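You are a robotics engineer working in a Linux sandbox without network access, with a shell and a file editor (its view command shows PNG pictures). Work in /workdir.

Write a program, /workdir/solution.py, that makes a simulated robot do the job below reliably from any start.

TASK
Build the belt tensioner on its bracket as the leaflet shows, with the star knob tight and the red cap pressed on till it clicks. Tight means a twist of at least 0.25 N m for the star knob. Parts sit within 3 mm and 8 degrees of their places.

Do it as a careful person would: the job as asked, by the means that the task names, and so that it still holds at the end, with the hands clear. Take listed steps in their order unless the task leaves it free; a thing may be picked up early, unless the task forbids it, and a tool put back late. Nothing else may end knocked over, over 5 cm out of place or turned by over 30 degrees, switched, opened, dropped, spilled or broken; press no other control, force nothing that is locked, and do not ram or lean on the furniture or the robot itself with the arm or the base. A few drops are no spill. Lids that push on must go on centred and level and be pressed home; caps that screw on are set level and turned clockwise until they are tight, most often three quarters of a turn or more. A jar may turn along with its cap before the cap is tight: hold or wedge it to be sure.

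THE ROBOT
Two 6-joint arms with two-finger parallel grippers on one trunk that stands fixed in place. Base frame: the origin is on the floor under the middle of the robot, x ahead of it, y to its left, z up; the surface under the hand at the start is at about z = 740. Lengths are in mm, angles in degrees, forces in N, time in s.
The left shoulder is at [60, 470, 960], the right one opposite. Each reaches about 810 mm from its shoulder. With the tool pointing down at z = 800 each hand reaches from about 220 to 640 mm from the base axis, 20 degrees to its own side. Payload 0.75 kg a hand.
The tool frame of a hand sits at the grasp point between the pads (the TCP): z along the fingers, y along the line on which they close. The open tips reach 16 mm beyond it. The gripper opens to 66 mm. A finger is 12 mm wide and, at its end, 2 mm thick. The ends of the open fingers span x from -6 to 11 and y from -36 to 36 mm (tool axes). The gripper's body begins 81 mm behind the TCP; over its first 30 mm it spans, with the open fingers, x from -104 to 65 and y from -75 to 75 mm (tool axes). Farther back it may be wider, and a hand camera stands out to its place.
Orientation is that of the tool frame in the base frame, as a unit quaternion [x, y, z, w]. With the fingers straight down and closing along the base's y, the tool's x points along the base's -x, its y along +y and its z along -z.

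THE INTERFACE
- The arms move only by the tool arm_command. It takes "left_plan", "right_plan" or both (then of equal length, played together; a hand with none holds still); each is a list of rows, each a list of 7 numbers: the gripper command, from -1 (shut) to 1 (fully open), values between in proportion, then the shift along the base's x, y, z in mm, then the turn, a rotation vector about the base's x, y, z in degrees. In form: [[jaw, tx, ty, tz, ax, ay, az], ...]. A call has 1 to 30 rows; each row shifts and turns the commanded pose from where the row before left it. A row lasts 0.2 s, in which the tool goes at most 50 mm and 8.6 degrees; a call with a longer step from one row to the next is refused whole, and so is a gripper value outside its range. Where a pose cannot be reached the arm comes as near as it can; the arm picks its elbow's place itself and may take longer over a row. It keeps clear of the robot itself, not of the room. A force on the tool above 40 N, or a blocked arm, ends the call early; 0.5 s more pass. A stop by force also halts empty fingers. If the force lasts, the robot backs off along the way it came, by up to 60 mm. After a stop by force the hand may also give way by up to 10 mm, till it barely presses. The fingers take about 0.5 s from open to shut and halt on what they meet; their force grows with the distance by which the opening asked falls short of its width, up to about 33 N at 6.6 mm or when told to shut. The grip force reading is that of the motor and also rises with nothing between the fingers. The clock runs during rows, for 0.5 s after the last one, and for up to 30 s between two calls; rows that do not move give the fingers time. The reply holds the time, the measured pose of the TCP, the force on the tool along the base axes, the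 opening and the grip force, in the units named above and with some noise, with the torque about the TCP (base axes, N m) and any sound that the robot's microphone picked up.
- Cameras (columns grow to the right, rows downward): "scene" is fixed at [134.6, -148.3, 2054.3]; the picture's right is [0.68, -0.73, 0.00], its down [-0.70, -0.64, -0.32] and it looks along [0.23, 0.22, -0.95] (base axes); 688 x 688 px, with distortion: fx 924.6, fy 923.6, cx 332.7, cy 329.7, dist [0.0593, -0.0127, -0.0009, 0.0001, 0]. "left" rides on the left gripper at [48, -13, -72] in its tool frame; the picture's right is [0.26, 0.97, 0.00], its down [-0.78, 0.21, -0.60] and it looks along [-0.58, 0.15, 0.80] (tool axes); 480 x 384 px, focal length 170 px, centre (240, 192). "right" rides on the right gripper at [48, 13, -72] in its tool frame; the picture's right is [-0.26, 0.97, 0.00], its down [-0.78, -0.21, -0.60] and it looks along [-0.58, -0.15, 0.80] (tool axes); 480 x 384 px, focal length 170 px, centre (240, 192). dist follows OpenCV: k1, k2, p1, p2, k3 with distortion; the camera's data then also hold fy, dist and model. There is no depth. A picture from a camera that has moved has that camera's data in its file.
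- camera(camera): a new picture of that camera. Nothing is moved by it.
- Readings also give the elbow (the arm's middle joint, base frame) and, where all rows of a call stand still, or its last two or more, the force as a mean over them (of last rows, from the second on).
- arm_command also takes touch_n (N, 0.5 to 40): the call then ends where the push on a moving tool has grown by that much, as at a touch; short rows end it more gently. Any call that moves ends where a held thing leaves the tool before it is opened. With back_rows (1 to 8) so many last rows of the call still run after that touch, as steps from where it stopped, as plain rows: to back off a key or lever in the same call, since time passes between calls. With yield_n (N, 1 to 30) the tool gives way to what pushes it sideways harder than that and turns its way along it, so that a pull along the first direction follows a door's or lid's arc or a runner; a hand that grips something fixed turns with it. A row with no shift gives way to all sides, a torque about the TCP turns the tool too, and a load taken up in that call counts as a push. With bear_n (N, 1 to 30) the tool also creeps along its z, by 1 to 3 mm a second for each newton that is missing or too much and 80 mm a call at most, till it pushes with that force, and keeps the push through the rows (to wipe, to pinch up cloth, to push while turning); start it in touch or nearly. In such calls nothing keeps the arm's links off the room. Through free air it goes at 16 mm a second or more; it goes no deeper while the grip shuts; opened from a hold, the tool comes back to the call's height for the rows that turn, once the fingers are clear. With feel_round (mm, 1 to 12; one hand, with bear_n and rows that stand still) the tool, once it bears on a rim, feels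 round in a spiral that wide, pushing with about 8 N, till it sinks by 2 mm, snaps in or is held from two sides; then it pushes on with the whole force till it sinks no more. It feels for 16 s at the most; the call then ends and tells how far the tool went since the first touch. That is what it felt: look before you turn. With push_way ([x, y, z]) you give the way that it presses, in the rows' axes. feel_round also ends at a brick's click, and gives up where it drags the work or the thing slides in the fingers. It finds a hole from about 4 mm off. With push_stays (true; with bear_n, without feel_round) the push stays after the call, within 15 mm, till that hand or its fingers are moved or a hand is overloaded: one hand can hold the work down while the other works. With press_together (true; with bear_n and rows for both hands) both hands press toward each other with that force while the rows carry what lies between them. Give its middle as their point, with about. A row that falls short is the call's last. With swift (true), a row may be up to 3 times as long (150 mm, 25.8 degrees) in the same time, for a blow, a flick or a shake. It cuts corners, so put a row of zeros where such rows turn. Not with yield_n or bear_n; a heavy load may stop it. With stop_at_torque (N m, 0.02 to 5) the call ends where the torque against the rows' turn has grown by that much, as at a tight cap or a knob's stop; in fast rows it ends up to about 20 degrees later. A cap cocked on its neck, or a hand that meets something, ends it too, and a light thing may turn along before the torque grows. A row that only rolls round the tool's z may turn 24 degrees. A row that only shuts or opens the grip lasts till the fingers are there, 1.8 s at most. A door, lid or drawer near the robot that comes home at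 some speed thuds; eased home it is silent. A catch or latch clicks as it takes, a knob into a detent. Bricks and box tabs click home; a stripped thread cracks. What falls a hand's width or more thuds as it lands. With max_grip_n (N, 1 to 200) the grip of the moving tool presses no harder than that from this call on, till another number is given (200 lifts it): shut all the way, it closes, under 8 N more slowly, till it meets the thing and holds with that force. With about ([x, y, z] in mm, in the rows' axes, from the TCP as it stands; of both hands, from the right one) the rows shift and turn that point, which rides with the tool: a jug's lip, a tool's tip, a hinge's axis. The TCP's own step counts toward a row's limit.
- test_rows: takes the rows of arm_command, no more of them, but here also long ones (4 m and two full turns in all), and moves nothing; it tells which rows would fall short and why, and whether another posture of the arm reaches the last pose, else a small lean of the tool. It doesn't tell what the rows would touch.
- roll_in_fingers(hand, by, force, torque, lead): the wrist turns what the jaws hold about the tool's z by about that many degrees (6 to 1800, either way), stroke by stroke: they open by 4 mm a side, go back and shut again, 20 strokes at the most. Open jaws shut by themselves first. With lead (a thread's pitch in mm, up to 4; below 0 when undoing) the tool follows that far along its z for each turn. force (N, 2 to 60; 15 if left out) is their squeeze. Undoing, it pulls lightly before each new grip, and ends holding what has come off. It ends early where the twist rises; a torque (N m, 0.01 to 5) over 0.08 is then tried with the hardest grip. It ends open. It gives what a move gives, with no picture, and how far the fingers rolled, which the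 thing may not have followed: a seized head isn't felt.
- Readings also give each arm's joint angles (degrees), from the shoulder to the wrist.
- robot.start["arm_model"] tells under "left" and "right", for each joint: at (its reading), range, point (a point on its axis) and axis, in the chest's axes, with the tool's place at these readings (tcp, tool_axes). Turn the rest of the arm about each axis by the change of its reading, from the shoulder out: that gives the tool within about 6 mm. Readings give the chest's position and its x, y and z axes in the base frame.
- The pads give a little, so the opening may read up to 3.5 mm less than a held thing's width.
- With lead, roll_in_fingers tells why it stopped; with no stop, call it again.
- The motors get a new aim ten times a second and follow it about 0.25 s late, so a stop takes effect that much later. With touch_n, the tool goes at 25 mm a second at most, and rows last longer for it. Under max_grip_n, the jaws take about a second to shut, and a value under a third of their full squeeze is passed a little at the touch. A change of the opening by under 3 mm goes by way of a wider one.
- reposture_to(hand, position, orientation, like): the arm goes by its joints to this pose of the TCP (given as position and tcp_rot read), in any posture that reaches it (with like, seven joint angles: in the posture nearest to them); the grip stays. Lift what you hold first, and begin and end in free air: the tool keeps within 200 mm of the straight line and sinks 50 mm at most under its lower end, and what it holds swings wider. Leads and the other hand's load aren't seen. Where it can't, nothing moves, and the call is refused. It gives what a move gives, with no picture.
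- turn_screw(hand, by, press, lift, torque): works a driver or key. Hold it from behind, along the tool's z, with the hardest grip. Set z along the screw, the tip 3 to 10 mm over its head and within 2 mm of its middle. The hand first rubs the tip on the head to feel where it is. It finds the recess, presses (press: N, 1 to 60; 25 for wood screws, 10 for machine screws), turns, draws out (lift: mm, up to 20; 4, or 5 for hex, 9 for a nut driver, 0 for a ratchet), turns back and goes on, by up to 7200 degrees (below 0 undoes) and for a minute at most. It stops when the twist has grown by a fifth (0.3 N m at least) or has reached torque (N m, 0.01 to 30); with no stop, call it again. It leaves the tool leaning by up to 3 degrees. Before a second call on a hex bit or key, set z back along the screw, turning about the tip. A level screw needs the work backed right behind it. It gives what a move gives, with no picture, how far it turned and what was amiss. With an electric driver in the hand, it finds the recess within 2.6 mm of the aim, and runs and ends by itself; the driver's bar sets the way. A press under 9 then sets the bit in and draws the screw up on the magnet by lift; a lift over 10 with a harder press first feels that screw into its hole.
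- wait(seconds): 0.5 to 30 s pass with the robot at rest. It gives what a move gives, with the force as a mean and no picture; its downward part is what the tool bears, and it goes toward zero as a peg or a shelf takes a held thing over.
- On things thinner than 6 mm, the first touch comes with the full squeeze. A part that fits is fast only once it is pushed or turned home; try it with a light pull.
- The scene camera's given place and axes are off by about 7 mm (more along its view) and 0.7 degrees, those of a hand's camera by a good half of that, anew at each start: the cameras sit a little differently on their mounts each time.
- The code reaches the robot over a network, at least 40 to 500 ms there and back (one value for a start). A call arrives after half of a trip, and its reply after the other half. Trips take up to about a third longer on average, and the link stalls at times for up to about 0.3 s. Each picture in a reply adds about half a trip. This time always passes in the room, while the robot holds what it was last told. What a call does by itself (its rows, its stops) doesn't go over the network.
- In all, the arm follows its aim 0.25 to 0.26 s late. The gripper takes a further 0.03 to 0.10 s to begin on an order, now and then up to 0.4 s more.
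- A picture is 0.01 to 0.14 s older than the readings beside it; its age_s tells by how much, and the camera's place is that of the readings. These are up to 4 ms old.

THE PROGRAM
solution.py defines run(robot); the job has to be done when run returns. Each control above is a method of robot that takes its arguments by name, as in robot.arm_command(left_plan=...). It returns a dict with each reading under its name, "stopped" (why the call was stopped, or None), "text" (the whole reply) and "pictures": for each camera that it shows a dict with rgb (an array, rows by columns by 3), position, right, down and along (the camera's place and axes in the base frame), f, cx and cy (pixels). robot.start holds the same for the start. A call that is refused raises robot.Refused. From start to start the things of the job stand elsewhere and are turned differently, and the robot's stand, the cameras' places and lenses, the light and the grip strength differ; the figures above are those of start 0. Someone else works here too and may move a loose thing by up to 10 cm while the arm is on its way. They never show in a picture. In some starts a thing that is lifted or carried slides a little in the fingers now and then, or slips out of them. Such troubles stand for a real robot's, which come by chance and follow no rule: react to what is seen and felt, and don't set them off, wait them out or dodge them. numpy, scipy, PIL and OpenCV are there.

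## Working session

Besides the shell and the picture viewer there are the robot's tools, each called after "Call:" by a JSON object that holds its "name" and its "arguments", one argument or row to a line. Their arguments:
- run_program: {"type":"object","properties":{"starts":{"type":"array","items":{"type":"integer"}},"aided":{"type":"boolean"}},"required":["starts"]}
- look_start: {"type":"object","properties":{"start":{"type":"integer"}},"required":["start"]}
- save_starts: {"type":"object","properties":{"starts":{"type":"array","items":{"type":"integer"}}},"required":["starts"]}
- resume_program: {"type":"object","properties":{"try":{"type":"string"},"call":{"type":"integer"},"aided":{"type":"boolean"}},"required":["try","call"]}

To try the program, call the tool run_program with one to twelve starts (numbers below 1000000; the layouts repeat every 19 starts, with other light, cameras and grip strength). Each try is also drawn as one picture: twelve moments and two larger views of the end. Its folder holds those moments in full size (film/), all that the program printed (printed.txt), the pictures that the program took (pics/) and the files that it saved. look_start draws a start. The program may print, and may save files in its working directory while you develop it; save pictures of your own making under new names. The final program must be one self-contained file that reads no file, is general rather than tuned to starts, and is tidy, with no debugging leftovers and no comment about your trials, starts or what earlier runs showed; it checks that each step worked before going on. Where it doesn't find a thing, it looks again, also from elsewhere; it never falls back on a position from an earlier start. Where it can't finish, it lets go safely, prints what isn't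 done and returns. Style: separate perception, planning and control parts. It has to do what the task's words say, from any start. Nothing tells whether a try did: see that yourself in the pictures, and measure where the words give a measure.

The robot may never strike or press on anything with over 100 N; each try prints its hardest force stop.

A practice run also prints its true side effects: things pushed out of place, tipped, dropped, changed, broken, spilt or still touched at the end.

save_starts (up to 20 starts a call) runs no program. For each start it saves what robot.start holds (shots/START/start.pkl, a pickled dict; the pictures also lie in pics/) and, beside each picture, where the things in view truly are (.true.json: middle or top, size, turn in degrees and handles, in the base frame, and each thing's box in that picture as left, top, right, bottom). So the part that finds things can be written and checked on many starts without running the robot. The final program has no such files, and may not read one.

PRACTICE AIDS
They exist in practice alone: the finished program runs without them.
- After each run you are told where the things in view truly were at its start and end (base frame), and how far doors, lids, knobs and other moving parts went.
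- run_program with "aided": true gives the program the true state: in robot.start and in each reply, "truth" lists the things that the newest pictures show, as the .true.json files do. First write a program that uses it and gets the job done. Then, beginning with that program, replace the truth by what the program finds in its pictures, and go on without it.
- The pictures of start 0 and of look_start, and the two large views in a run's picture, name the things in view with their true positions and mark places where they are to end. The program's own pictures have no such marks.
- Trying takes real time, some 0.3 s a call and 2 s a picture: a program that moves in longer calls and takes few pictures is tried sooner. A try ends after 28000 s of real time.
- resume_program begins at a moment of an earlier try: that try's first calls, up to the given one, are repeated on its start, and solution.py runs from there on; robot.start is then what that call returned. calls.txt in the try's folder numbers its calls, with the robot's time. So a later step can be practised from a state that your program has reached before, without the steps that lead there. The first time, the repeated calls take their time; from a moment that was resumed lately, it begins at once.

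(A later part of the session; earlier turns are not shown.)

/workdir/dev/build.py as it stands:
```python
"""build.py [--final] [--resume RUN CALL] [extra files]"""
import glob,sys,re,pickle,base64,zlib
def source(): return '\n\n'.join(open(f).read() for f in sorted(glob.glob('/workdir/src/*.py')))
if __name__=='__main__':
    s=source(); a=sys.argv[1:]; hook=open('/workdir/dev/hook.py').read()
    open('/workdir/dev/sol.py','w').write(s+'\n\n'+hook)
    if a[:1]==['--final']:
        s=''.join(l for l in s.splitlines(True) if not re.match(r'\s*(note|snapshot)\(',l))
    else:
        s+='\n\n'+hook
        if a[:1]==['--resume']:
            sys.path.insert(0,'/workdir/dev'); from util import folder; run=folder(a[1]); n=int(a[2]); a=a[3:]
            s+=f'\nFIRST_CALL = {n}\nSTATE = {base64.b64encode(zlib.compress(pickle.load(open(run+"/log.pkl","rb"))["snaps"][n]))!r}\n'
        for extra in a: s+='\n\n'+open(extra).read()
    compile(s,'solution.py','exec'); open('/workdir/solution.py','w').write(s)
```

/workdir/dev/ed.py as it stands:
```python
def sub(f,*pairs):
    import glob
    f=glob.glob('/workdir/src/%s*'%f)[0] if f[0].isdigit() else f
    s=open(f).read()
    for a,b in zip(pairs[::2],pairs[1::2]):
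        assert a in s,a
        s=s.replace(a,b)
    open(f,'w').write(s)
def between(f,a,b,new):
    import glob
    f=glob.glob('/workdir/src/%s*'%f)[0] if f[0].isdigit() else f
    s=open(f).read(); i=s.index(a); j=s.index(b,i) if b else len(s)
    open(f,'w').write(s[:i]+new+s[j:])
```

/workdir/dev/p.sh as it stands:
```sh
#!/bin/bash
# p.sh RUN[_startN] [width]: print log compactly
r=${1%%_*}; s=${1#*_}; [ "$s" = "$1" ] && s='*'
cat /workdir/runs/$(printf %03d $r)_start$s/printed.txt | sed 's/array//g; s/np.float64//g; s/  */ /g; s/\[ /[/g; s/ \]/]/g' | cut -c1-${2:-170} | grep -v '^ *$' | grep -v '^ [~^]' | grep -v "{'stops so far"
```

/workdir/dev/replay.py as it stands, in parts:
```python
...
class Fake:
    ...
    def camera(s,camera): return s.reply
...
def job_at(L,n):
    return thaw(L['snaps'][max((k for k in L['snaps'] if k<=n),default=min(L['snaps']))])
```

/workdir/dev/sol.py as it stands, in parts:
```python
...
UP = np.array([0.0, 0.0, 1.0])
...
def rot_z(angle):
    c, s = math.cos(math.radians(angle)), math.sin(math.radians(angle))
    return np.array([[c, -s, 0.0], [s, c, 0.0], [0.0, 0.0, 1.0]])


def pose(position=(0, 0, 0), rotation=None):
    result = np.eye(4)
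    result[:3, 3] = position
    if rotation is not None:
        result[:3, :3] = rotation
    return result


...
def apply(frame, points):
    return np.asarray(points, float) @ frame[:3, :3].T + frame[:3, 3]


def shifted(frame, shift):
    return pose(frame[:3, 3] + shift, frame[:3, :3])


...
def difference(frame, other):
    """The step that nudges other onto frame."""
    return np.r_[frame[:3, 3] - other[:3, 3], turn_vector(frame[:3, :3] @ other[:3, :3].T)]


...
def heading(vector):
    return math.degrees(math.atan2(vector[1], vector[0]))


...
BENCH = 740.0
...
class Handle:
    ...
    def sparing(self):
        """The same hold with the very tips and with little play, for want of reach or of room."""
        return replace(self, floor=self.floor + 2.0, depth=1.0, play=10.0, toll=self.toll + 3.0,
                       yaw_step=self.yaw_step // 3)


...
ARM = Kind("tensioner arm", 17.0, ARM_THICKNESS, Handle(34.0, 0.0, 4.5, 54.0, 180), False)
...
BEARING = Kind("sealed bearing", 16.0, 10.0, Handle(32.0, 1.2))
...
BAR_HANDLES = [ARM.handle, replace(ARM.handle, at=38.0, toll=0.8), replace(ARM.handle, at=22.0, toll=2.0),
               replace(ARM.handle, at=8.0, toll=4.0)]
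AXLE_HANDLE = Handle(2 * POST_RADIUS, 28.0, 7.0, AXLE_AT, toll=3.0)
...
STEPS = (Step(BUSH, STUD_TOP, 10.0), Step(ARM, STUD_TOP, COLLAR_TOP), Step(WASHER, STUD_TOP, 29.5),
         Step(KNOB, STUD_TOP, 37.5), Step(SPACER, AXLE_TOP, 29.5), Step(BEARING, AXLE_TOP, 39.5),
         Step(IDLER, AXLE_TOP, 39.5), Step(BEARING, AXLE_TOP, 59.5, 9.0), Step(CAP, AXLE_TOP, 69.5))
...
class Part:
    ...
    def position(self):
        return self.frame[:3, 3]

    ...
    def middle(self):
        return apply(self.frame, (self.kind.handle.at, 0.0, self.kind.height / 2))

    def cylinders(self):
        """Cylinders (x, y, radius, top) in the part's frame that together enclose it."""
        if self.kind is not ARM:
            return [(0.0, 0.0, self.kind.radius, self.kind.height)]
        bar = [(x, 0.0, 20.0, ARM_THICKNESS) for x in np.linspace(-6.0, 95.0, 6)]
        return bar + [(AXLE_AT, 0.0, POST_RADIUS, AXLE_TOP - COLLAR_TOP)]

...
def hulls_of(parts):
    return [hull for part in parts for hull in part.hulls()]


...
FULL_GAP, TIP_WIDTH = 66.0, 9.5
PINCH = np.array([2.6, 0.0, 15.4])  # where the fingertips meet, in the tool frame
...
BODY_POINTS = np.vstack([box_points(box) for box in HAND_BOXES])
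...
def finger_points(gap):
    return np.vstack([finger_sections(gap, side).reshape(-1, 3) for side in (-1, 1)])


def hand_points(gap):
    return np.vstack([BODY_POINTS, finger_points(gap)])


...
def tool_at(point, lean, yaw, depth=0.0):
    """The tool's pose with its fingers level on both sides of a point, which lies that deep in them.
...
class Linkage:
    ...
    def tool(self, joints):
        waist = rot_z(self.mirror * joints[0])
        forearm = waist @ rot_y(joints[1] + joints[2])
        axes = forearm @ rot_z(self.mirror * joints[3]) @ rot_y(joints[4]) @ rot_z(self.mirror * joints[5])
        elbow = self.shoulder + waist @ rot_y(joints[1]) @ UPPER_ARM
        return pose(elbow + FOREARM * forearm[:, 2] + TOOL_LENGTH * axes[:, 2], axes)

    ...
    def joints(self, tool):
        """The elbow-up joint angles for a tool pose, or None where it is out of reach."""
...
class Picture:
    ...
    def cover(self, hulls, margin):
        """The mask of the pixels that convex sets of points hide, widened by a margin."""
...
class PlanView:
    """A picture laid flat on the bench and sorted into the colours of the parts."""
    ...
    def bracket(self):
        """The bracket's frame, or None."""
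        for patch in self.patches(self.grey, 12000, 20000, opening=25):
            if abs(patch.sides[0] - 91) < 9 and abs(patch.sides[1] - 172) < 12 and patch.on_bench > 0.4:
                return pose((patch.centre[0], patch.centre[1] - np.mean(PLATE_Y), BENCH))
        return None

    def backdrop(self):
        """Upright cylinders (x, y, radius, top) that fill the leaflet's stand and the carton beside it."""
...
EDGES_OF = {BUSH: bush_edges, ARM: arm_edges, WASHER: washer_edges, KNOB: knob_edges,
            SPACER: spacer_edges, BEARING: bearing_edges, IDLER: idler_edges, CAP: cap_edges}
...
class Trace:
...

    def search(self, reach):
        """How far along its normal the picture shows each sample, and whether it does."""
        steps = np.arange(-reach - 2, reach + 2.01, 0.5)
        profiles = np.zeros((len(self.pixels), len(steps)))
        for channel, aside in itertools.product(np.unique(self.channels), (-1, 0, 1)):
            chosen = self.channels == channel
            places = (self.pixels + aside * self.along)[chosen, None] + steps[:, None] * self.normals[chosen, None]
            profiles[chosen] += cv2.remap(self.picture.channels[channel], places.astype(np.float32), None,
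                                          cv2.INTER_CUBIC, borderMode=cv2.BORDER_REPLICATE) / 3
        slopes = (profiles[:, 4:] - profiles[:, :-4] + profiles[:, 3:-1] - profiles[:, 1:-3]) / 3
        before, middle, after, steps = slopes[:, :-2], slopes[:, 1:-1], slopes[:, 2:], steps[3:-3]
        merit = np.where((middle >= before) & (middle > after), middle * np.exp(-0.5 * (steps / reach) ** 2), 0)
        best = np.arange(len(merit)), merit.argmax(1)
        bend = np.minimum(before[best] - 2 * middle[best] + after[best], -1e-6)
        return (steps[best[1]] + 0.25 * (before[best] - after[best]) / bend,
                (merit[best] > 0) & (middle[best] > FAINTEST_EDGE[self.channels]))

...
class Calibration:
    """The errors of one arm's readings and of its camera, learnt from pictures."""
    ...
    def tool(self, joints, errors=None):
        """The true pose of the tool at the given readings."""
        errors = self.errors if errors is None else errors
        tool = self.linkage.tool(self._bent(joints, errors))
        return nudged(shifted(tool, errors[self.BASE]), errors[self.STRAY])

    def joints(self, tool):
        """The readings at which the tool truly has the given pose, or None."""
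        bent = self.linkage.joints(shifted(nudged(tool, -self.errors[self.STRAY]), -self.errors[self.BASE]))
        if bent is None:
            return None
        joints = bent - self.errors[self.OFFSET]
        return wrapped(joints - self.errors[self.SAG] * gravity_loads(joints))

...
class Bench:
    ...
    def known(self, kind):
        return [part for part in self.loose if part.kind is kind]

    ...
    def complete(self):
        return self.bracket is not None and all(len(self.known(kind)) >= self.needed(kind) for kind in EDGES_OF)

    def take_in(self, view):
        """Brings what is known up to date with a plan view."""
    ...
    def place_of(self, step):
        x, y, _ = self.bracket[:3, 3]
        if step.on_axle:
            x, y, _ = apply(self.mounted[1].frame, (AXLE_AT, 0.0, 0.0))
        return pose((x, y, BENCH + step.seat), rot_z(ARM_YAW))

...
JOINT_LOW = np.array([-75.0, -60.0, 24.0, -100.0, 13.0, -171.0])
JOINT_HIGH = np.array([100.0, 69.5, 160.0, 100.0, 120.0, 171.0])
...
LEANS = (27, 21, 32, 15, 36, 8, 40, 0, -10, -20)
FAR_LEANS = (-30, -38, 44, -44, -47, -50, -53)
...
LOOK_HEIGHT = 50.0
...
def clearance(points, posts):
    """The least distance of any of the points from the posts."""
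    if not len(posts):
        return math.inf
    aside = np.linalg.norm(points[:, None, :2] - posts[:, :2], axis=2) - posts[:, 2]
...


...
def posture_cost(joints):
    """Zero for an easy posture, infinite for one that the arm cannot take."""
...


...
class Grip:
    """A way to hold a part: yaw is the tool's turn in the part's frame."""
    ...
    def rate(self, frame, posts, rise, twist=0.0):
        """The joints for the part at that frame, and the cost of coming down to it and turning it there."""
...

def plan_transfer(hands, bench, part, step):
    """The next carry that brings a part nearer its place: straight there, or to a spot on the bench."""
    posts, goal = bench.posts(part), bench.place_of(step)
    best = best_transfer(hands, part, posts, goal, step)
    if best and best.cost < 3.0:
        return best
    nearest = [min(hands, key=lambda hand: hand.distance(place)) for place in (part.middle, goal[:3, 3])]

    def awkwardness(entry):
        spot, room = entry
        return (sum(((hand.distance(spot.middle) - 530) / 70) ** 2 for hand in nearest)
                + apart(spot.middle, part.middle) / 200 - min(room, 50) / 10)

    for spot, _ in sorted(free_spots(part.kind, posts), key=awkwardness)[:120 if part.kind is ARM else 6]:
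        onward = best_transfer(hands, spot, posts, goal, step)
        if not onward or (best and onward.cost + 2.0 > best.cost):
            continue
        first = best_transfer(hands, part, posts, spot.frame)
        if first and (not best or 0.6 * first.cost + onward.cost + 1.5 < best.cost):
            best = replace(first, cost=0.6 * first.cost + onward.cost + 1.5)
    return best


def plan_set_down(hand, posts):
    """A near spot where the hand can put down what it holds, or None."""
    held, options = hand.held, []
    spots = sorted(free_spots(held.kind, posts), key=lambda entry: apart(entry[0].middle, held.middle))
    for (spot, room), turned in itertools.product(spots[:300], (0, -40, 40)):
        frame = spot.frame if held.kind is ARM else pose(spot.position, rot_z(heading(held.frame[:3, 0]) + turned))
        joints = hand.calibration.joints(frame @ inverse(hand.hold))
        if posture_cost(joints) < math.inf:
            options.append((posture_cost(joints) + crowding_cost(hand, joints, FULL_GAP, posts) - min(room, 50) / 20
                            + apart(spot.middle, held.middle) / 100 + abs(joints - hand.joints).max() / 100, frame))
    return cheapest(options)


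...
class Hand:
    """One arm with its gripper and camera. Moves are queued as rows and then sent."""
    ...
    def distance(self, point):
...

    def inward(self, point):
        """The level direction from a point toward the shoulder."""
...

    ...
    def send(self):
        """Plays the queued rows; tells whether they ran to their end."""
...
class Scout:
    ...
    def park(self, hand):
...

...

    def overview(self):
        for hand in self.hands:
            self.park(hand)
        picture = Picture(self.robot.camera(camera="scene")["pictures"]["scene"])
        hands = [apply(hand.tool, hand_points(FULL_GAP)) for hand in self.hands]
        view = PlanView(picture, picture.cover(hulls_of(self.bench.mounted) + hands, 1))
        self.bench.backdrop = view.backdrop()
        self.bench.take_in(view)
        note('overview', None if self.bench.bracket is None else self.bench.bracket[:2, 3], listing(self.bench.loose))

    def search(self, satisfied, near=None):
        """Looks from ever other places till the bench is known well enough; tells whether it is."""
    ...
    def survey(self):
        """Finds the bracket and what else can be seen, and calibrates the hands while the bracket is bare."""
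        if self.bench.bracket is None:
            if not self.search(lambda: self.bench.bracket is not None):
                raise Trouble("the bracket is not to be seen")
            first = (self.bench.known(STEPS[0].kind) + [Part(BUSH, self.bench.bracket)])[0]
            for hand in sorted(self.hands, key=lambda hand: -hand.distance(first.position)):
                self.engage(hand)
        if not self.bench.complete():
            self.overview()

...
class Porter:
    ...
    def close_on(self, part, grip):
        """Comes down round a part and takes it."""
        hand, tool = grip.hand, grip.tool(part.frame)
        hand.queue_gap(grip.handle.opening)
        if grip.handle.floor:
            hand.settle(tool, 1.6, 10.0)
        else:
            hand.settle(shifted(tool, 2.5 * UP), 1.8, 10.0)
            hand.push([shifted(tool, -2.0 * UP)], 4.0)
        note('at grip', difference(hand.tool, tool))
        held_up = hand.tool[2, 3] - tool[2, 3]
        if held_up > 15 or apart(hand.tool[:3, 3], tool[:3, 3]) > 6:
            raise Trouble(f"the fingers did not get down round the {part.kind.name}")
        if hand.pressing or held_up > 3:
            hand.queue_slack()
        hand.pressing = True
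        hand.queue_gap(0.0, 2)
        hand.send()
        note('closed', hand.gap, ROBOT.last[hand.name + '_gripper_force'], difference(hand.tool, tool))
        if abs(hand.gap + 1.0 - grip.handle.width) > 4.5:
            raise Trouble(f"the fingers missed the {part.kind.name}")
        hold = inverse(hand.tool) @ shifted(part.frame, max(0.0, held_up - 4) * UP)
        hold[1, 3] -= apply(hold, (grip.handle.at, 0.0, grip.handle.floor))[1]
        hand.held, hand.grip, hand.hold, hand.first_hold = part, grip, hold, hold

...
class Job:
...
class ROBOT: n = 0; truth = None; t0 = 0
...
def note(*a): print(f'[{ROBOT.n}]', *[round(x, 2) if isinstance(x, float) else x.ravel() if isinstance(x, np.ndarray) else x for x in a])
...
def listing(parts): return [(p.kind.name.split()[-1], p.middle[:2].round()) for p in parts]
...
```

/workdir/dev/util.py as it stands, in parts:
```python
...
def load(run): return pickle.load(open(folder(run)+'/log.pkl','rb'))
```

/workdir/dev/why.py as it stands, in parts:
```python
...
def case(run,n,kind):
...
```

View /workdir/view/a.png

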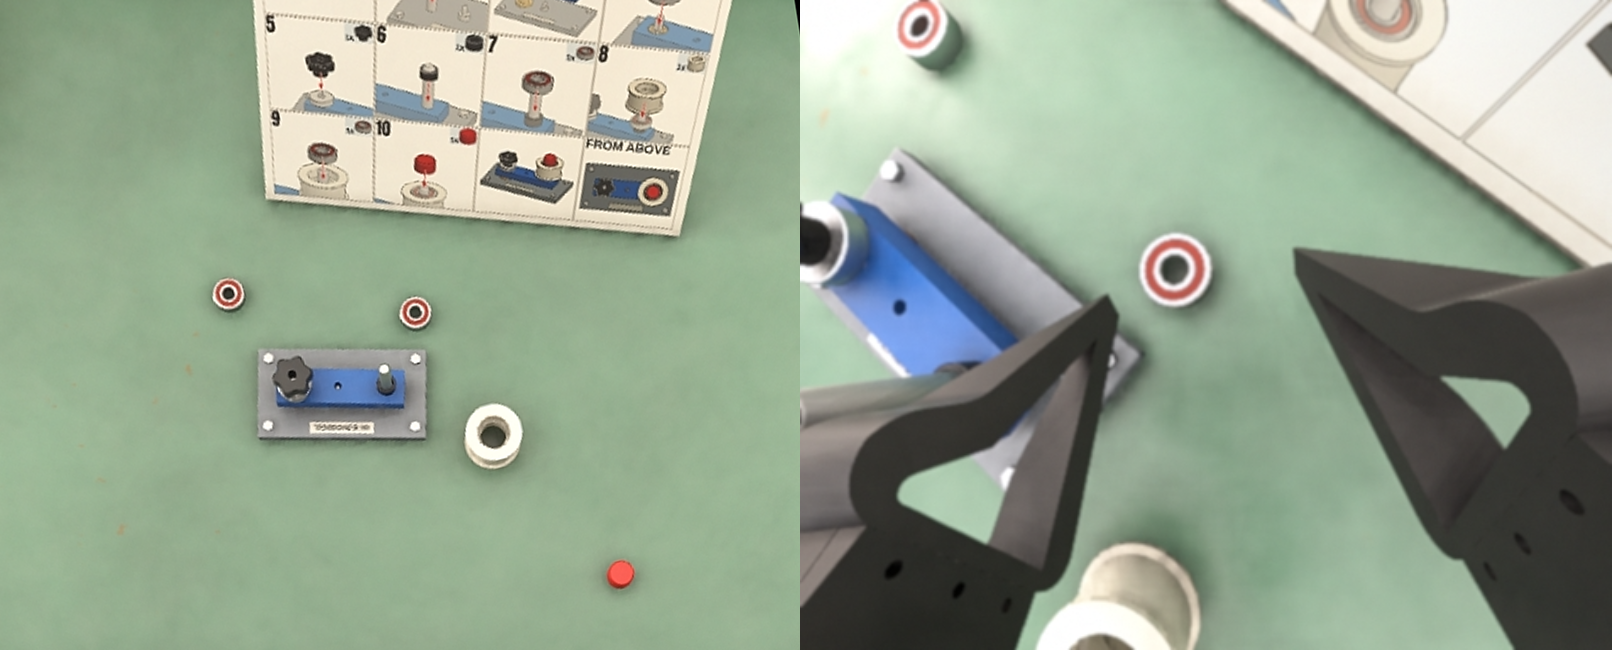

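```bash
cd /workdir && cat dev/replay.py; python3 - <<'E'
import sys; sys.path.insert(0,'dev')
from why import *
job,part=case('38_316',184,BEARING); kind=BEARING
posts=job.bench.posts(part); print(part.position,[round(h.distance(part.position-h.calibration.errors[21:24])) for h in job.hands],[h.calibration.errors[:12] for h in job.hands])
posts=posts[posts[:,3]>745]
for hand in job.hands:
  for handle in kind.handle.sparing(),:
    for lean in (50,44,40,36,32,27,21,-20,-30,-38,-44,-50,-56):
        R=[]
        for yaw in range(0,360,4):
            g=Grip(hand,handle,lean,yaw); t=g.tool(part.frame); j=hand.calibration.joints(t)
            if j is None: continue
            body=apply(t,BODY_POINTS); m=np.minimum(j-JOINT_LOW,JOINT_HIGH-j)
            r=(clearance(apply(t,finger_points(handle.opening)),posts),clearance(body,posts)-2,body[:,2].min()-BENCH-2)
            R.append((min(m.min(),(min(r)-2)/3),yaw,j.round(),np.round(r)))
        if R: print('  ',hand.name,lean,*[np.round(x,1) for x in max(R,key=lambda r:r[0])])
E
```

```text
"""helpers to rebuild Sights from a run's log"""
import sys; sys.path.insert(0,'/workdir/dev')
import sol
from sol import *
from util import *
class Fake:
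    def __init__(s,start): s.start=start
    def camera(s,camera): return s.reply
def sights(L,calls,hand=None):
    r=Fake(L['log'][0][3]); by={l[0]:l for l in L['log']}; out=[]
    for n in calls:
        name=by[n][2]['camera']; hand=hand or Hand(r,name,[]); hand.robot=r
        hand._read([l for l in L['log'] if l[0]<n and 'left_position' in l[3]][-1][3]); r.reply=by[n][3]; out.append(hand.look())
    return hand,out
def sight(L,n):
    hand,(s,)=sights(L,[n]); l=[l for l in L['log'] if l[0]>=n][:2][-1]
    hand.calibration.errors=l[4][hand.name]['errors'].copy(); s._place_camera(); return s
def job_at(L,n):
    return thaw(L['snaps'][max((k for k in L['snaps'] if k<=n),default=min(L['snaps']))])
[586.41  32.93 739.59] [705, 730] [array([-0.72, -0.06, -0.17,  3.33, -0.8 ,  1.06,  0.  ,  0.  , -0.21,  0.  , -0.03,  0.  ]), array([-0.36, -0.24,  0.51,  1.56,  1.1 , -0.14,  0.  , -0.08,  0.08,  0.  , -0.13,  0.  ])]
   left 50 -6.3 0 [  51.   74.   36.  -57.   48. -101.] [ -2.  -5. -17.]
   left 44 -0.9 336 [  44.   64.   54.  -38.   25. -134.] [ 3. -1.  1.]
   left 40 -0.4 336 [  44.   65.   49.  -28.   31. -144.] [ 4.  1. 12.]
   left 36 -1.0 336 [  44.   68.   42.  -22.   38. -151.] [ 6. -1. 24.]
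   left 32 -2.0 336 [  43.   72.   33.  -17.   47. -156.] [ 8. -1. 35.]
   left -30 -4.7 140 [40. 74. 26. -3. 51. -2.] [ 8. -5. 42.]
   left -38 -0.6 124 [ 37.  68.  43.  18.  37. -35.] [ 0.  0. 29.]
   left -44 -1.2 112 [ 33.  69.  43.  38.  39. -63.] [-2. -1. 19.]
   left -50 -2.0 108 [ 31.  69.  45.  52.  39. -79.] [-2. -4.  9.]
   left -56 -4.2 180 [ 51.  74.  40. -68.  46.  89.] [ -7. -11.  -1.]
   right 50 -6.3 16 [  51.   75.   35.  -50.   35. -114.] [ -5.  -2. -17.]
   right 44 -0.5 36 [  45.   70.   41.  -16.   24. -161.] [0. 6. 1.]
   right 40 -2.9 40 [  44.   72.   34.   -6.   32. -174.] [ 1.  5. 12.]
   right 36 -8.8 44 [ 43.  78.  20.  -0.  44. 178.] [-1.  6. 24.]
   right -38 -7.3 224 [43. 77. 24. -0. 40. -2.] [ 1.  7. 29.]
   right -44 -0.8 224 [43. 70. 40.  1. 24. -3.] [ 0. 12. 19.]
   right -50 -0.3 220 [ 44.  68.  49. -14.  13.  14.] [1. 7. 9.]
   right -56 -1.2 244 [ 37.  71.  46.  66.  23. -81.] [-2. 31. -1.]
```

```bash
cd /workdir && cat > dev/gen_hard.py <<'E'
"""gen_hard.py seeds: random moves at which no grip is found -> dev/hard_SEED.pkl"""
import sys,time; sys.path.insert(0,'/workdir/dev')
from replay import *
KN={k.name:k for k in EDGES_OF}; LAY=pickle.load(open('dev/layouts.pkl','rb')); start=pickle.load(open('shots/0/start.pkl','rb'))
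def feasible(hands,part,posts):
    posts=posts[posts[:,3]>part.position[2]+5]
    handles=BAR_HANDLES+[AXLE_HANDLE] if part.kind is ARM else [part.kind.handle,part.kind.handle.sparing()]
    for handle,lean,hand in itertools.product(handles,(32,40)+LEANS+FAR_LEANS,hands):
        if hand.distance(part.middle)>830: continue
        for yaw in range(0,360,handle.yaw_step):
            if Grip(hand,handle,lean,yaw).rate(part.frame,posts,LOOK_HEIGHT)[1]<math.inf: return True
    return False
if __name__=='__main__':
  for seed in map(int,sys.argv[1:]):
    out=[];N=0
    for lay,(T,b,P) in LAY.items():
        rng=np.random.default_rng(seed*100+lay); job=Job(Fake(start))
        job.bench.bracket=pose((*b,BENCH)); job.bench.backdrop=list(P+np.r_[rng.normal(size=2)*6,0,0])
        for t in T: k=KN[t['name']]; job.bench.loose.append(Part(k,pose(t['centre'][:2]+[740],rot_z(t['yaw']))@pose((-44.5 if k is ARM else 0,0,0))))
        for si,step in enumerate(STEPS):
            c=job.bench.known(step.kind); G=job.bench.place_of(step)
            if not c: job.bench.mounted.append(Part(step.kind,G)); continue
            p=c[0]; F=p.frame; posts=job.bench.posts(p)
            for rep in range(12):
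                for h in job.hands: h.calibration.errors[:12]=rng.normal(size=12)*Calibration.SPREAD[:12]*np.r_[[0.8]*6,[0.5]*6]
                for _ in range(50):
                    p.frame=shifted(F,rot_z(rng.uniform(0,360))[:,0]*rng.uniform(0.4,1)*100)
                    if clearance(apply(p.frame,[(x,y,0) for x,y,_,_ in p.cylinders()]),posts)>p.kind.radius+10 and p.middle[0]>220: break
                else: continue
                N+=1
                if not feasible(job.hands,p,posts):
                    out.append(dict(lay=lay,step=si,frame=p.frame,errors=[h.calibration.errors.copy() for h in job.hands],posts=posts,bracket=b))
                    print(lay,step.kind.name,p.middle[:2].round(),(p.middle[:2]-b).round(),[round(h.distance(p.middle)) for h in job.hands],flush=True)
            p.frame=G; job.bench.loose.remove(p); job.bench.mounted.append(p)
    print(len(out),'of',N); pickle.dump(out,open(f'dev/hard_{seed}.pkl','wb'))
E
(time python3 dev/gen_hard.py 1 > /tmp/h1.txt) & (python3 dev/gen_hard.py 2 > /tmp/h2.txt); wait; cat /tmp/h1.txt; tail -1 /tmp/h2.txt
```

```text
1 retaining cap [644.  60.] [ 125. -133.] [713, 788]
1 retaining cap [669.  40.] [ 150. -153.] [746, 795]
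1 retaining cap [681.  58.] [ 162. -136.] [745, 814]
1 retaining cap [629.  11.] [ 110. -182.] [731, 745]
1 retaining cap [642.  59.] [ 123. -134.] [712, 787]
1 retaining cap [653.  35.] [ 134. -158.] [736, 779]
1 retaining cap [692.  50.] [ 173. -143.] [759, 818]
3 axle spacer [655.  -5.] [135.   0.] [761, 755]
3 axle spacer [650. -12.] [130.  -7.] [762, 747]
3 axle spacer [666.  -9.] [147.  -4.] [772, 762]
3 axle spacer [659. -31.] [139. -26.] [781, 743]
3 axle spacer [691.   8.] [171.  13.] [782, 791]
3 axle spacer [668. -12.] [149.  -7.] [776, 762]
7 axle spacer [673. -35.] [154.  69.] [794, 752]
8 axle spacer [613.  12.] [ 93. -83.] [718, 733]
9 flanged idler [677. -13.] [158.  -9.] [783, 768]
9 flanged idler [683. -44.] [164. -40.] [808, 755]
9 flanged idler [663.  11.] [143.  15.] [757, 771]
10 flanged bush [713.  81.] [193. -15.] [760, 854]
10 flanged bush [685.  23.] [165. -73.] [768, 796]
11 retaining cap [657.  18.] [139.  22.] [749, 771]
12 sealed bearing [652.   5.] [ 132. -138.] [753, 759]
12 sealed bearing [640.   4.] [ 120. -139.] [744, 750]
15 clamp washer [680.  49.] [ 161. -144.] [749, 809]
15 clamp washer [711.  56.] [ 192. -137.] [771, 837]
16 axle spacer [711.  -3.] [ 193. -196.] [805, 801]
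16 axle spacer [649.  27.] [ 131. -166.] [737, 770]
16 axle spacer [651.  40.] [ 133. -153.] [731, 781]
16 axle spacer [675. -55.] [ 157. -248.] [809, 742]
16 axle spacer [653.   3.] [ 135. -190.] [755, 758]
16 axle spacer [687. -33.] [ 169. -226.] [804, 764]
17 star knob [798. 321.] [279. 177.] [753, 1082]
18 flanged bush [689.  48.] [170. -97.] [757, 815]
18 flanged bush [686.  14.] [ 167. -132.] [775, 791]
34 of 2052
47 of 2052
real	0m20.664s
user	0m19.890s
sys	0m0.295s
```

```bash
cd /workdir && python3 - <<'E'
# all moves by "someone else" seen so far: from, to, distance from nearest shoulder
import glob,sys; sys.path.insert(0,'dev')
from util import *
import os
for d in sorted(glob.glob('runs/0[23]*')):
    if not os.path.exists(d+'/log.pkl'): continue
    try: L=pickle.load(open(d+'/log.pkl','rb'))['log']
    except Exception as e: continue
    if len(L)<60 or L[0][0]!=0: continue
    first={}; lifted=set(); rep={}
    for n,name,k,o,H in L:
        for t in o.get('truth',[]) or []:
            c=np.array(t['centre']); nm=t['name']
            if 'foot_top_z' not in t: continue
            if n<=3:
                if all(np.linalg.norm(c-f)>5 for f in first.get(nm,[])): first.setdefault(nm,[]).append(c)
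                continue
            if t['foot_top_z'][0]>748: lifted.add(nm); continue
            if nm in first and nm not in lifted and min(np.linalg.norm(c-f) for f in first[nm])>15: rep[nm]=(n,min(first[nm],key=lambda f:np.linalg.norm(c-f))[:2],c[:2])
    for nm,(n,a,b) in rep.items():
        D=lambda p:round(min(np.hypot(p[0]-60,p[1]-470),np.hypot(p[0]-60,p[1]+470)))
        print(d[5:],nm,n,a,b,round(np.linalg.norm(a-b)),D(a),D(b))
E
```

```text
028_start2 flanged bush 25 [552. 210.] [616. 167.] 77 556 633
029_start39 sealed bearing 167 [434. -57.] [ 428. -151.] 94 557 487
029_start45 axle spacer 187 [ 610. -107.] [ 623. -161.] 56 659 642
034_start102 axle spacer 234 [ 610. -107.] [663. -51.] 77 659 734
034_start112 tensioner arm 52 [605. 277.] [591. 369.] 93 578 541
034_start125 axle spacer 203 [ 581. -197.] [ 601. -261.] 67 588 580
035_start213 star knob 118 [459. 203.] [426. 297.] 100 480 405
035_start47 flanged bush 41 [578. 124.] [695. 127.] 117 623 722
037_start302 clamp washer 76 [453. 312.] [424. 265.] 55 424 418
037_start304 flanged bush 28 [408. 126.] [443. 182.] 66 489 479
037_start308 retaining cap 287 [ 666. -171.] [ 640. -116.] 61 676 679
038_start314 star knob 99 [469. 398.] [482. 448.] 52 415 423
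038_start315 star knob 119 [393. 283.] [332. 351.] 91 382 297
038_start316 sealed bearing 218 [601. -61.] [602.  26.] 87 678 701
038_start319 flanged bush 39 [690. 228.] [731. 196.] 52 675 725
```

```bash
cd /workdir && cat > dev/hard.py <<'E'
import sys; sys.path.insert(0,'dev')
from gen_hard import *
import gen_hard
print(start['arm_model']['left']['range'])
C=pickle.load(open('dev/hard_1.pkl','rb'))+pickle.load(open('dev/hard_2.pkl','rb'))
job=Job(Fake(start))
def room(hand,t,gap,posts):
    body=apply(t,BODY_POINTS)
    return min(clearance(apply(t,finger_points(gap)),posts),clearance(body,posts)-2,body[:,2].min()-BENCH-2)
res=[]
for c in C:
    for h,e in zip(job.hands,c['errors']): h.calibration.errors=e
    p=Part(STEPS[c['step']].kind,c['frame']); posts=c['posts']; posts=posts[(posts[:,3]>745)&(np.linalg.norm(posts[:,:2]-p.middle[:2],axis=1)<260)]
    best=[-99,-99,-99]; handle=p.kind.handle.sparing()
    for hand in job.hands:
        if hand.distance(p.middle)>800: continue
        for lean in sorted(set(range(-58,50,2))|set(LEANS+FAR_LEANS)):
            for yaw in range(0,360,4):
                t=Grip(hand,handle,lean,yaw).tool(p.frame)
                if posture_cost(hand.calibration.joints(t))<math.inf:
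                    r=room(hand,t,handle.opening,posts); best[1]=max(best[1],r)
                    if lean in LEANS+FAR_LEANS: best[0]=max(best[0],r)
        out=heading(p.middle-hand.linkage.shoulder)
        for lean,yaw,roll in itertools.product(range(30,66,5),range(-45,46,15),range(0,360,15)):
            ax=tool_at(np.zeros(3),lean,out+yaw)[:3,:3]@rot_z(roll); t=pose(p.position+p.kind.height*UP+hand.inward(p.middle)*0-ax@PINCH,ax)
            if posture_cost(hand.calibration.joints(t))<math.inf: best[2]=max(best[2],room(hand,t,0.0,posts))
    res.append([min(h.distance(p.middle) for h in job.hands)]+best)
res=np.array(res); res=res[res[:,0].argsort()]
for lim in 730,740,750,760,900:
    m=res[:,0]<lim; print(lim,m.sum(),[[int((res[m,k]>b).sum()) for b in (2,0,-2,-4,-8)] for k in (1,2,3)])
E
time python3 dev/hard.py
```

```text
[[-175.0, 175.0], [-104.0, 70.0], [0.0, 0.0], [2.0, 178.0], [-175.0, 175.0], [-105.0, 126.0], [-175.0, 175.0]]
730 14 [[1, 6, 10, 10, 13], [2, 7, 10, 10, 14], [10, 13, 14, 14, 14]]
740 21 [[1, 7, 12, 14, 18], [3, 9, 15, 15, 20], [13, 18, 19, 20, 21]]
750 33 [[1, 7, 12, 14, 18], [4, 10, 16, 16, 21], [15, 20, 21, 22, 23]]
760 61 [[1, 7, 12, 14, 18], [4, 10, 16, 16, 21], [16, 21, 22, 23, 24]]
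900 81 [[1, 7, 12, 14, 18], [4, 10, 16, 16, 21], [16, 21, 22, 23, 24]]
real	1m5.675s
user	1m3.249s
sys	0m2.429s
```

```bash
cd /workdir && python3 - <<'E'
import sys; sys.path.insert(0,'dev')
from ed import *
sub('60','''def plan_transfer(hands, bench, part, step):
    """The next carry that brings a part nearer its place: straight there, or to a spot on the bench."""
    posts, goal = bench.posts(part), bench.place_of(step)
''','''def next_transfer(hands, part, posts, goal, step):
    """The next carry that brings a part nearer its place: straight there, or to a spot on the bench."""
''','''def plan_set_down(''','''def plan_transfer(hands, bench, part, step):
    """The next carry for a step, or None. For a part that is boxed in, the hand goes closer by other things."""
    transfers = (next_transfer(hands, part, bench.posts(part) - (0, 0, closer, closer), bench.place_of(step), step)
                 for closer in (0.0, 3.0, 6.0))
    return next(filter(None, transfers), None)


def plan_set_down(''')
sub('85','''        hand.send()
        note('closed', hand.gap, ROBOT.last[hand.name + '_gripper_force'], difference(hand.tool, tool))
        if abs(''','''        shut = hand.send()
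        note('closed', hand.gap, ROBOT.last[hand.name + '_gripper_force'], difference(hand.tool, tool))
        if not shut or abs(''')
E
python3 dev/build.py; python3 - <<'E'
import sys,time; sys.path.insert(0,'dev')
from why import *
for n in 179,184,190:
    job,part=case('38_316',n,BEARING); t=time.time()
    tr=plan_transfer(job.hands,job.bench,part,STEPS[5]); print(tr.grip.hand.name,tr.grip.lean,tr.grip.yaw,tr.grip.handle,tr.cost,tr.goal[:3,3],time.time()-t)
E
python3 dev/masks.py 38_313:3
```

```text
right -47 216 Handle(width=32.0, floor=3.2, depth=1.0, at=0.0, yaw_step=4, toll=3.0, play=10.0) 9.934961833473219 [390.  50. 740.] 3.3184332847595215
right -47 216 Handle(width=32.0, floor=3.2, depth=1.0, at=0.0, yaw_step=4, toll=3.0, play=10.0) 9.665212046949962 [390.  50. 740.] 3.4960155487060547
right -47 216 Handle(width=32.0, floor=3.2, depth=1.0, at=0.0, yaw_step=4, toll=3.0, play=10.0) 9.809552460170188 [390.  50. 740.] 3.308439016342163
```

View /workdir/view/a.png

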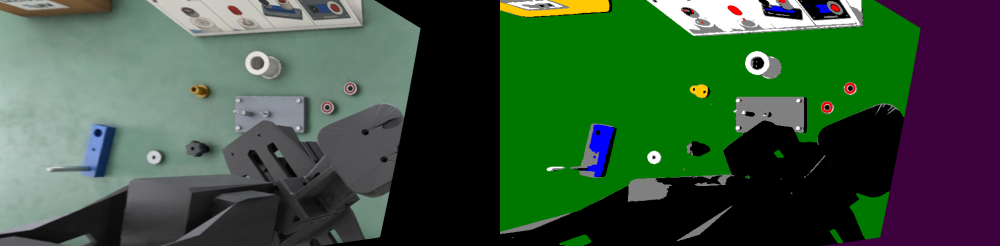

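```bash
cd /workdir && python3 - <<'E'
import sys,glob; sys.path.insert(0,'dev')
from util import *
np.set_printoptions(suppress=True,precision=0,linewidth=200)
P={}
for d in glob.glob('shots/*/start.pkl'):
    P[int(d.split('/')[1])]=pickle.load(open(d,'rb'))['pictures']['scene']['position']
ims=[]
for d in sorted(glob.glob('runs/03[78]_*')):
    L=pickle.load(open(d+'/log.pkl','rb'))['log']; P[int(d.split('start')[1])]=L[0][3]['pictures']['scene']['position']
    if d.endswith('313'): ims=[L[0][3]['pictures']['scene']['rgb'],L[3][3]['pictures']['scene']['rgb']]
for k,v in sorted(P.items(),key=lambda e:e[1][2])[:12]: print(k,np.array(v))
print(len(P),P[313])
cv2.imwrite('view/a.png',np.hstack(ims)[:,:,::-1])
E
dev/p.sh 38_313 260 | grep -E "overview|searched|calibrate|== call" | head -40
```

```text
313 [ 404. -690. 1350.]
148 [ 323. -224. 1690.]
7 [ 188.  109. 1706.]
311 [ 222.  144. 1708.]
17 [ 239.  331. 1712.]
115 [ 311. -152. 1717.]
125 [ 304. -349. 1720.]
110 [ 306.  296. 1720.]
112 [ 254.  276. 1728.]
102 [ 255.   91. 1729.]
134 [ 312. -111. 1730.]
141 [ 229.  160. 1732.]
104 [ 404. -690. 1350.]
== call 0 real 0s: flanged bush
[3] overview None []
[5] searched [330. 90. 740.] []
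[7] searched [560. 90. 740.] []
[9] searched [330. 270. 740.] []
[11] searched [560. 270. 740.] []
[13] searched [330. 450. 740.] []
[15] searched [560. 450. 740.] []
[18] searched [330. -90. 740.] []
[20] searched [560. -90. 740.] [('cap', ([408., -253.])), ('bearing', ([524., -191.])), ('bearing', ([568., -252.])), ('idler', ([638., -47.])), ('knob', ([439., 132.]))]
[28] calibrate right 76/76 76/76 76/76 74/76 254/254 272/272 230/231 195/196 [0.26 0.03 -0.26 -0.65 -0.36 -4.67 0. 0.13 -0.05 0. -0.13 0. 1.03 3.67 4.51 0.65 -0.19 -0.25 0.32 -0.16 0.28 -3.93 6.12 0.16]
[37] calibrate left 230/231 195/196 75/76 76/76 76/76 76/76 240/242 239/239 258/259 159/163 [0.64 0.35 0.07 -3.22 0.78 1.96 0. -0.01 -0.02 0. -0.07 0. -0.95 0.17 -0.82 0.2 -0.3 0.45 0.38 -0.03 0.05 -1.24 2.45 0.09]
[39] overview [517.46 0.47] [('cap', ([408., -253.])), ('bearing', ([524., -191.])), ('bearing', ([568., -252.])), ('idler', ([638., -47.])), ('knob', ([439., 132.])), ('spacer', ([521., 3.])), ('washer', ([413., 254.])), ('bush', ([580., 142.])), ('arm', ([42
== call 53 real 125s: aligned
== call 60 real 141s: tensioner arm
[62] overview [517.46 0.47] [('cap', ([408., -253.])), ('bearing', ([524., -191.])), ('bearing', ([568., -252.])), ('idler', ([638., -47.])), ('knob', ([439., 132.])), ('washer', ([413., 254.])), ('arm', ([422., 401.]))]
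== call 81 real 204s: aligned
== call 89 real 219s: clamp washer
[91] overview [517.46 0.47] [('cap', ([408., -253.])), ('bearing', ([524., -191.])), ('bearing', ([568., -252.])), ('idler', ([638., -47.])), ('knob', ([439., 132.])), ('washer', ([413., 254.]))]
== call 104 real 251s: aligned
== call 111 real 266s: star knob
[113] overview [517.46 0.47] [('cap', ([408., -253.])), ('bearing', ([524., -191.])), ('bearing', ([568., -252.])), ('idler', ([638., -47.])), ('knob', ([439., 132.]))]
== call 127 real 302s: aligned
== call 133 real 315s: tighten
== call 190 real 511s: axle spacer
[192] overview [517.46 0.47] [('cap', ([408., -253.])), ('bearing', ([524., -191.])), ('bearing', ([568., -252.])), ('idler', ([638., -47.]))]
[193] overview [517.46 0.47] [('cap', ([408., -253.])), ('bearing', ([524., -191.])), ('bearing', ([568., -252.])), ('idler', ([638., -47.]))]
[195] searched [330. 90. 740.] [('cap', ([408., -253.])), ('bearing', ([524., -191.])), ('bearing', ([568., -252.])), ('idler', ([638., -47.])), ('spacer', ([348., -119.]))]
== call 212 real 551s: aligned
== call 222 real 575s: sealed bearing
== call 236 real 606s: aligned
== call 245 real 627s: flanged idler
== call 272 real 676s: aligned
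== call 279 real 692s: sealed bearing
== call 293 real 717s: aligned
== call 299 real 734s: retaining cap
== call 312 real 757s: aligned
== call 321 real 784s: end
```

View /workdir/view/a.png

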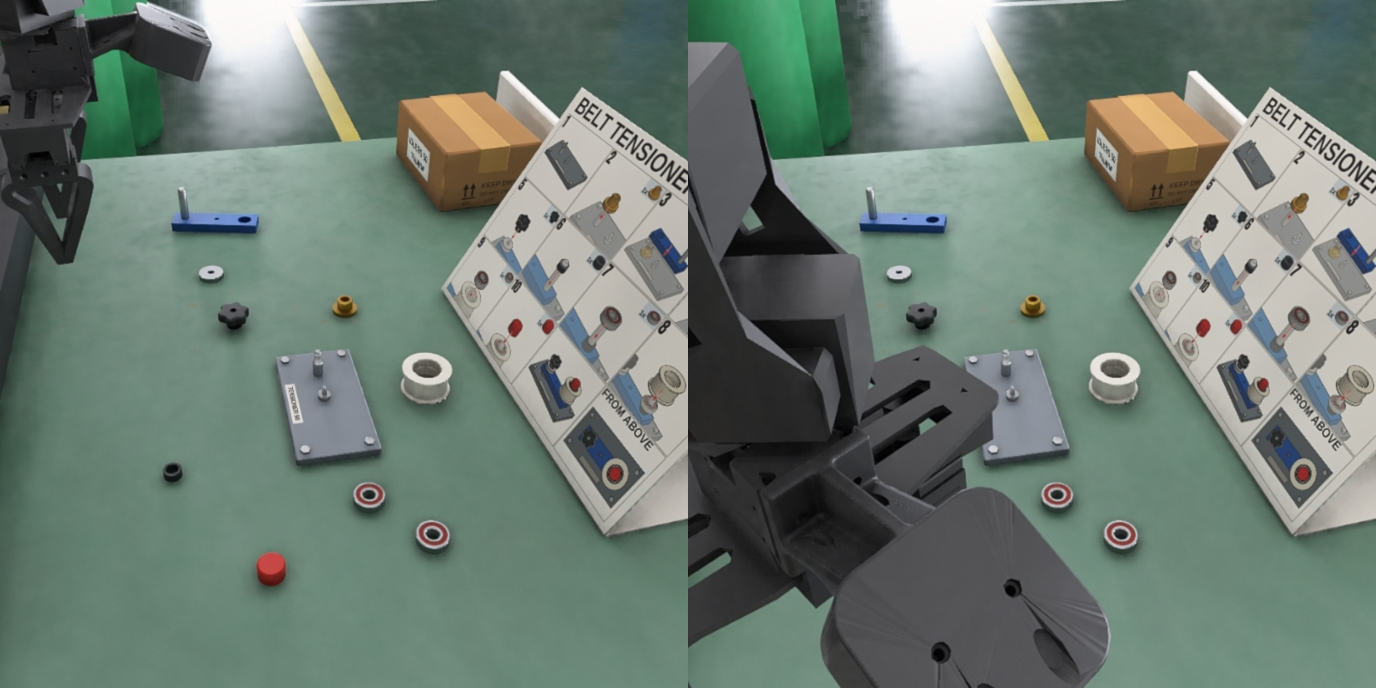

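Call:
{"name": "save_starts", "arguments": {
  "starts": [1009,1028,1047,1066,1085,1016,1035,1054,1073,1092,1111,1130,1149,1168,1187,1206,1225,1244,1263,1282]
}}

```text
shots/1009: start.pkl, pics/000_scene.true.json, pics/000_right.true.json, pics/000_left.true.json
shots/1028: start.pkl, pics/000_scene.true.json, pics/000_right.true.json, pics/000_left.true.json
shots/1047: start.pkl, pics/000_scene.true.json, pics/000_right.true.json, pics/000_left.true.json
shots/1066: start.pkl, pics/000_scene.true.json, pics/000_right.true.json, pics/000_left.true.json
shots/1085: start.pkl, pics/000_scene.true.json, pics/000_right.true.json, pics/000_left.true.json
shots/1016: start.pkl, pics/000_scene.true.json, pics/000_right.true.json, pics/000_left.true.json
shots/1035: start.pkl, pics/000_scene.true.json, pics/000_right.true.json, pics/000_left.true.json
shots/1054: start.pkl, pics/000_scene.true.json, pics/000_right.true.json, pics/000_left.true.json
shots/1073: start.pkl, pics/000_scene.true.json, pics/000_right.true.json, pics/000_left.true.json
shots/1092: start.pkl, pics/000_scene.true.json, pics/000_right.true.json, pics/000_left.true.json
shots/1111: start.pkl, pics/000_scene.true.json, pics/000_right.true.json, pics/000_left.true.json
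shots/1130: start.pkl, pics/000_scene.true.json, pics/000_right.true.json, pics/000_left.true.json
shots/1149: start.pkl, pics/000_scene.true.json, pics/000_right.true.json, pics/000_left.true.json
shots/1168: start.pkl, pics/000_scene.true.json, pics/000_right.true.json, pics/000_left.true.json
shots/1187: start.pkl, pics/000_scene.true.json, pics/000_right.true.json, pics/000_left.true.json
shots/1206: start.pkl, pics/000_scene.true.json, pics/000_right.true.json, pics/000_left.true.json
shots/1225: start.pkl, pics/000_scene.true.json, pics/000_right.true.json, pics/000_left.true.json
shots/1244: start.pkl, pics/000_scene.true.json, pics/000_right.true.json, pics/000_left.true.json
shots/1263: start.pkl, pics/000_scene.true.json, pics/000_right.true.json, pics/000_left.true.json
shots/1282: start.pkl, pics/000_scene.true.json, pics/000_right.true.json, pics/000_left.true.json
```

```bash
cd /workdir && cat dev/test_scene.py; python3 - <<'E'
import sys,glob,pickle,numpy as np
np.set_printoptions(suppress=True,precision=0,linewidth=200)
print(*[(int(d.split('/')[1])%19,np.array(pickle.load(open(d,'rb'))['pictures']['scene']['position']).round().tolist()) for d in sorted(glob.glob('shots/1???/start.pkl'))])
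E
```

```text
import sys,time,glob; sys.path.insert(0,'/workdir/dev')
from sol import *
from util import *
from masks import mask_image, flat, Fake
ims=[]; tot=0
def crop(v,pic,xy,txt):
    r,c=((np.array(xy[:2])-v.corner)/v.CELL).astype(int); r=v.red.shape[0]-r; c=v.red.shape[1]-c
    if not (0<=r<v.red.shape[0] and 0<=c<v.red.shape[1]): return
    im=np.vstack([cv2.resize(np.pad(a,((40,40),(40,40),(0,0)))[r:r+80,c:c+80],(120,120)) for a in (flat(v,pic),mask_image(v))]); cv2.putText(im,txt,(2,12),0,.4,(0,0,0),3); cv2.putText(im,txt,(2,12),0,.4,(0,255,255)); ims.append(im)
def cases():
    for i in list(range(20))+list(range(100,160)):
        o=pickle.load(open(f'shots/{i}/start.pkl','rb')); yield i,o['pictures']['scene'],[x for x in json.load(open(f'shots/{i}/pics/000_scene.true.json'))['things'] if 'box' in x],o
    for d in sorted(glob.glob('runs/029*')):
        l=[l for l in pickle.load(open(d+'/log.pkl','rb'))['log'] if l[2].get('camera')=='scene'][0]; yield d[-2:]+'r',l[3]['pictures']['scene'],l[3]['truth'],None
for i,shot,T,o in cases():
    pic=Picture(shot); v=PlanView(pic,pic.cover([apply(Hand(Fake(o),h,[]).tool,hand_points(66)) for h in ("left","right")] if o else [],12)); b=v.bracket()
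    P=v.parts(b if b is not None else pose((0,0,0))); s=''; used=[]; D=[]
    for p in P:
        m=[x for x in T if x['name']==p.kind.name and apart(p.middle,x['centre'])<45]
        if m:
            used.append(m[0]['centre']); D.append(p.middle[:2]-m[0]['centre'][:2])
            if p.kind is ARM and abs(wrapped(heading(p.frame[:3,0])-m[0]['yaw']))>6: s+=' yaw%d'%wrapped(heading(p.frame[:3,0])-m[0]['yaw'])
        else: s+=' FALSE:%s'%(p.kind.name.split()[-1]); crop(v,pic,p.middle,f'{i} F {p.kind.name.split()[-1]}')
    d=np.median(D,axis=0) if D else np.zeros(2)
    for x in T:
        tot+=1
        if x['centre'] in used: continue
        near=np.linalg.norm(v.points[...,:2]-x['centre'][:2]-d,axis=-1); R=max(x['size'][:2])/2
        if (v.dark|~v.seen)[(near>R+6)&(near<R+12)].mean()>0.15: continue
        s+=' MISS:'+x['name'].split()[-1]; crop(v,pic,x['centre'][:2]+d,f"{i} M {x['name'].split()[-1]}")
    if s or b is None: print(i,'nobracket'*(b is None),s,end=' | ')
print(tot,len(ims)); cv2.imwrite('view/a.png',grid(ims[:40],10))
(2, [265.0, -37.0, 1905.0]) (9, [251.0, 228.0, 1757.0]) (2, [84.0, 29.0, 2228.0]) (9, [306.0, 46.0, 1784.0]) (2, [89.0, -26.0, 1858.0]) (9, [271.0, 128.0, 1775.0]) (2, [205.0, -79.0, 1981.0]) (9, [223.0, 198.0, 1756.0]) (2, [76.0, -322.0, 1914.0]) (9, [310.0, -4.0, 1782.0]) (9, [250.0, 304.0, 1739.0]) (9, [302.0, -50.0, 1772.0]) (9, [270.0, 98.0, 1776.0]) (9, [260.0, 321.0, 1736.0]) (9, [254.0, 142.0, 1770.0]) (9, [260.0, 86.0, 1775.0]) (9, [126.0, 227.0, 2091.0]) (9, [132.0, -181.0, 2077.0]) (9, [213.0, 320.0, 1724.0]) (9, [205.0, 321.0, 1721.0])
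```

```bash
cd /workdir && python3 - <<'E'
import sys; sys.path.insert(0,'dev')
from ed import *
between('80','    def overview(self):','    def search(','''    def scene_view(self):
        picture = Picture(self.robot.camera(camera="scene")["pictures"]["scene"])
        hands = [apply(hand.tool, hand_points(FULL_GAP)) for hand in self.hands]
        return PlanView(picture, picture.cover(hulls_of(self.bench.mounted) + hands, 1))

    def overview(self):
        for hand in self.hands:
            self.park(hand)
        view = self.scene_view()
        self.bench.backdrop = view.backdrop()
        self.bench.take_in(view)
        note('overview', None if self.bench.bracket is None else self.bench.bracket[:2, 3], listing(self.bench.loose))

''')
sub('80','''        if self.bench.bracket is None:
            if not self.search(''','''        if self.bench.bracket is None:
            before_parking = self.scene_view()
            self.overview()
            if not self.bench.complete():
                self.bench.backdrop += before_parking.backdrop()
                self.bench.take_in(before_parking)
            if not self.search(''')
E
python3 dev/build.py; python3 - <<'E'
import sys,glob; sys.path.insert(0,'dev')
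from replay import *
# backdrop from start pictures: nearest x of its posts vs. that from the overview
for d in sorted(glob.glob('runs/03[78]_*')):
    L=pickle.load(open(d+'/log.pkl','rb')); o=L['log'][0][3]; pic=Picture(o['pictures']['scene'])
    v=PlanView(pic,pic.cover([apply(Hand(Fake(o),h,[]).tool,hand_points(66)) for h in ("left","right")],1))
    job=job_at(L,sorted(L['snaps'])[1]); A=np.array(v.backdrop()).reshape(-1,4); B=np.array(job.bench.backdrop)
    print(d[-3:],len(A),len(B),round(np.linalg.norm(A[:,None,:2]-B[:,:2],axis=2).min(1).max(initial=0)),end=' | ')
E
```

```text
210 160 160 0 | 300 160 160 0 | 301 160 160 9 | 302 80 80 6 | 303 80 80 6 | 304 160 160 1 | 305 160 160 0 | 306 80 80 1 | 307 80 80 1 | 308 160 160 2 | 309 160 160 1 | 310 160 160 7 | 311 80 80 0 | 312 80 80 1 | 313 160 160 16 | 314 80 80 0 | 315 160 160 2 | 316 160 160 0 | 317 160 160 59 | 318 160 160 1 | 319 80 80 1 | 320 160 160 2 | 321 80 80 0 | 322 80 80 4 | 
```

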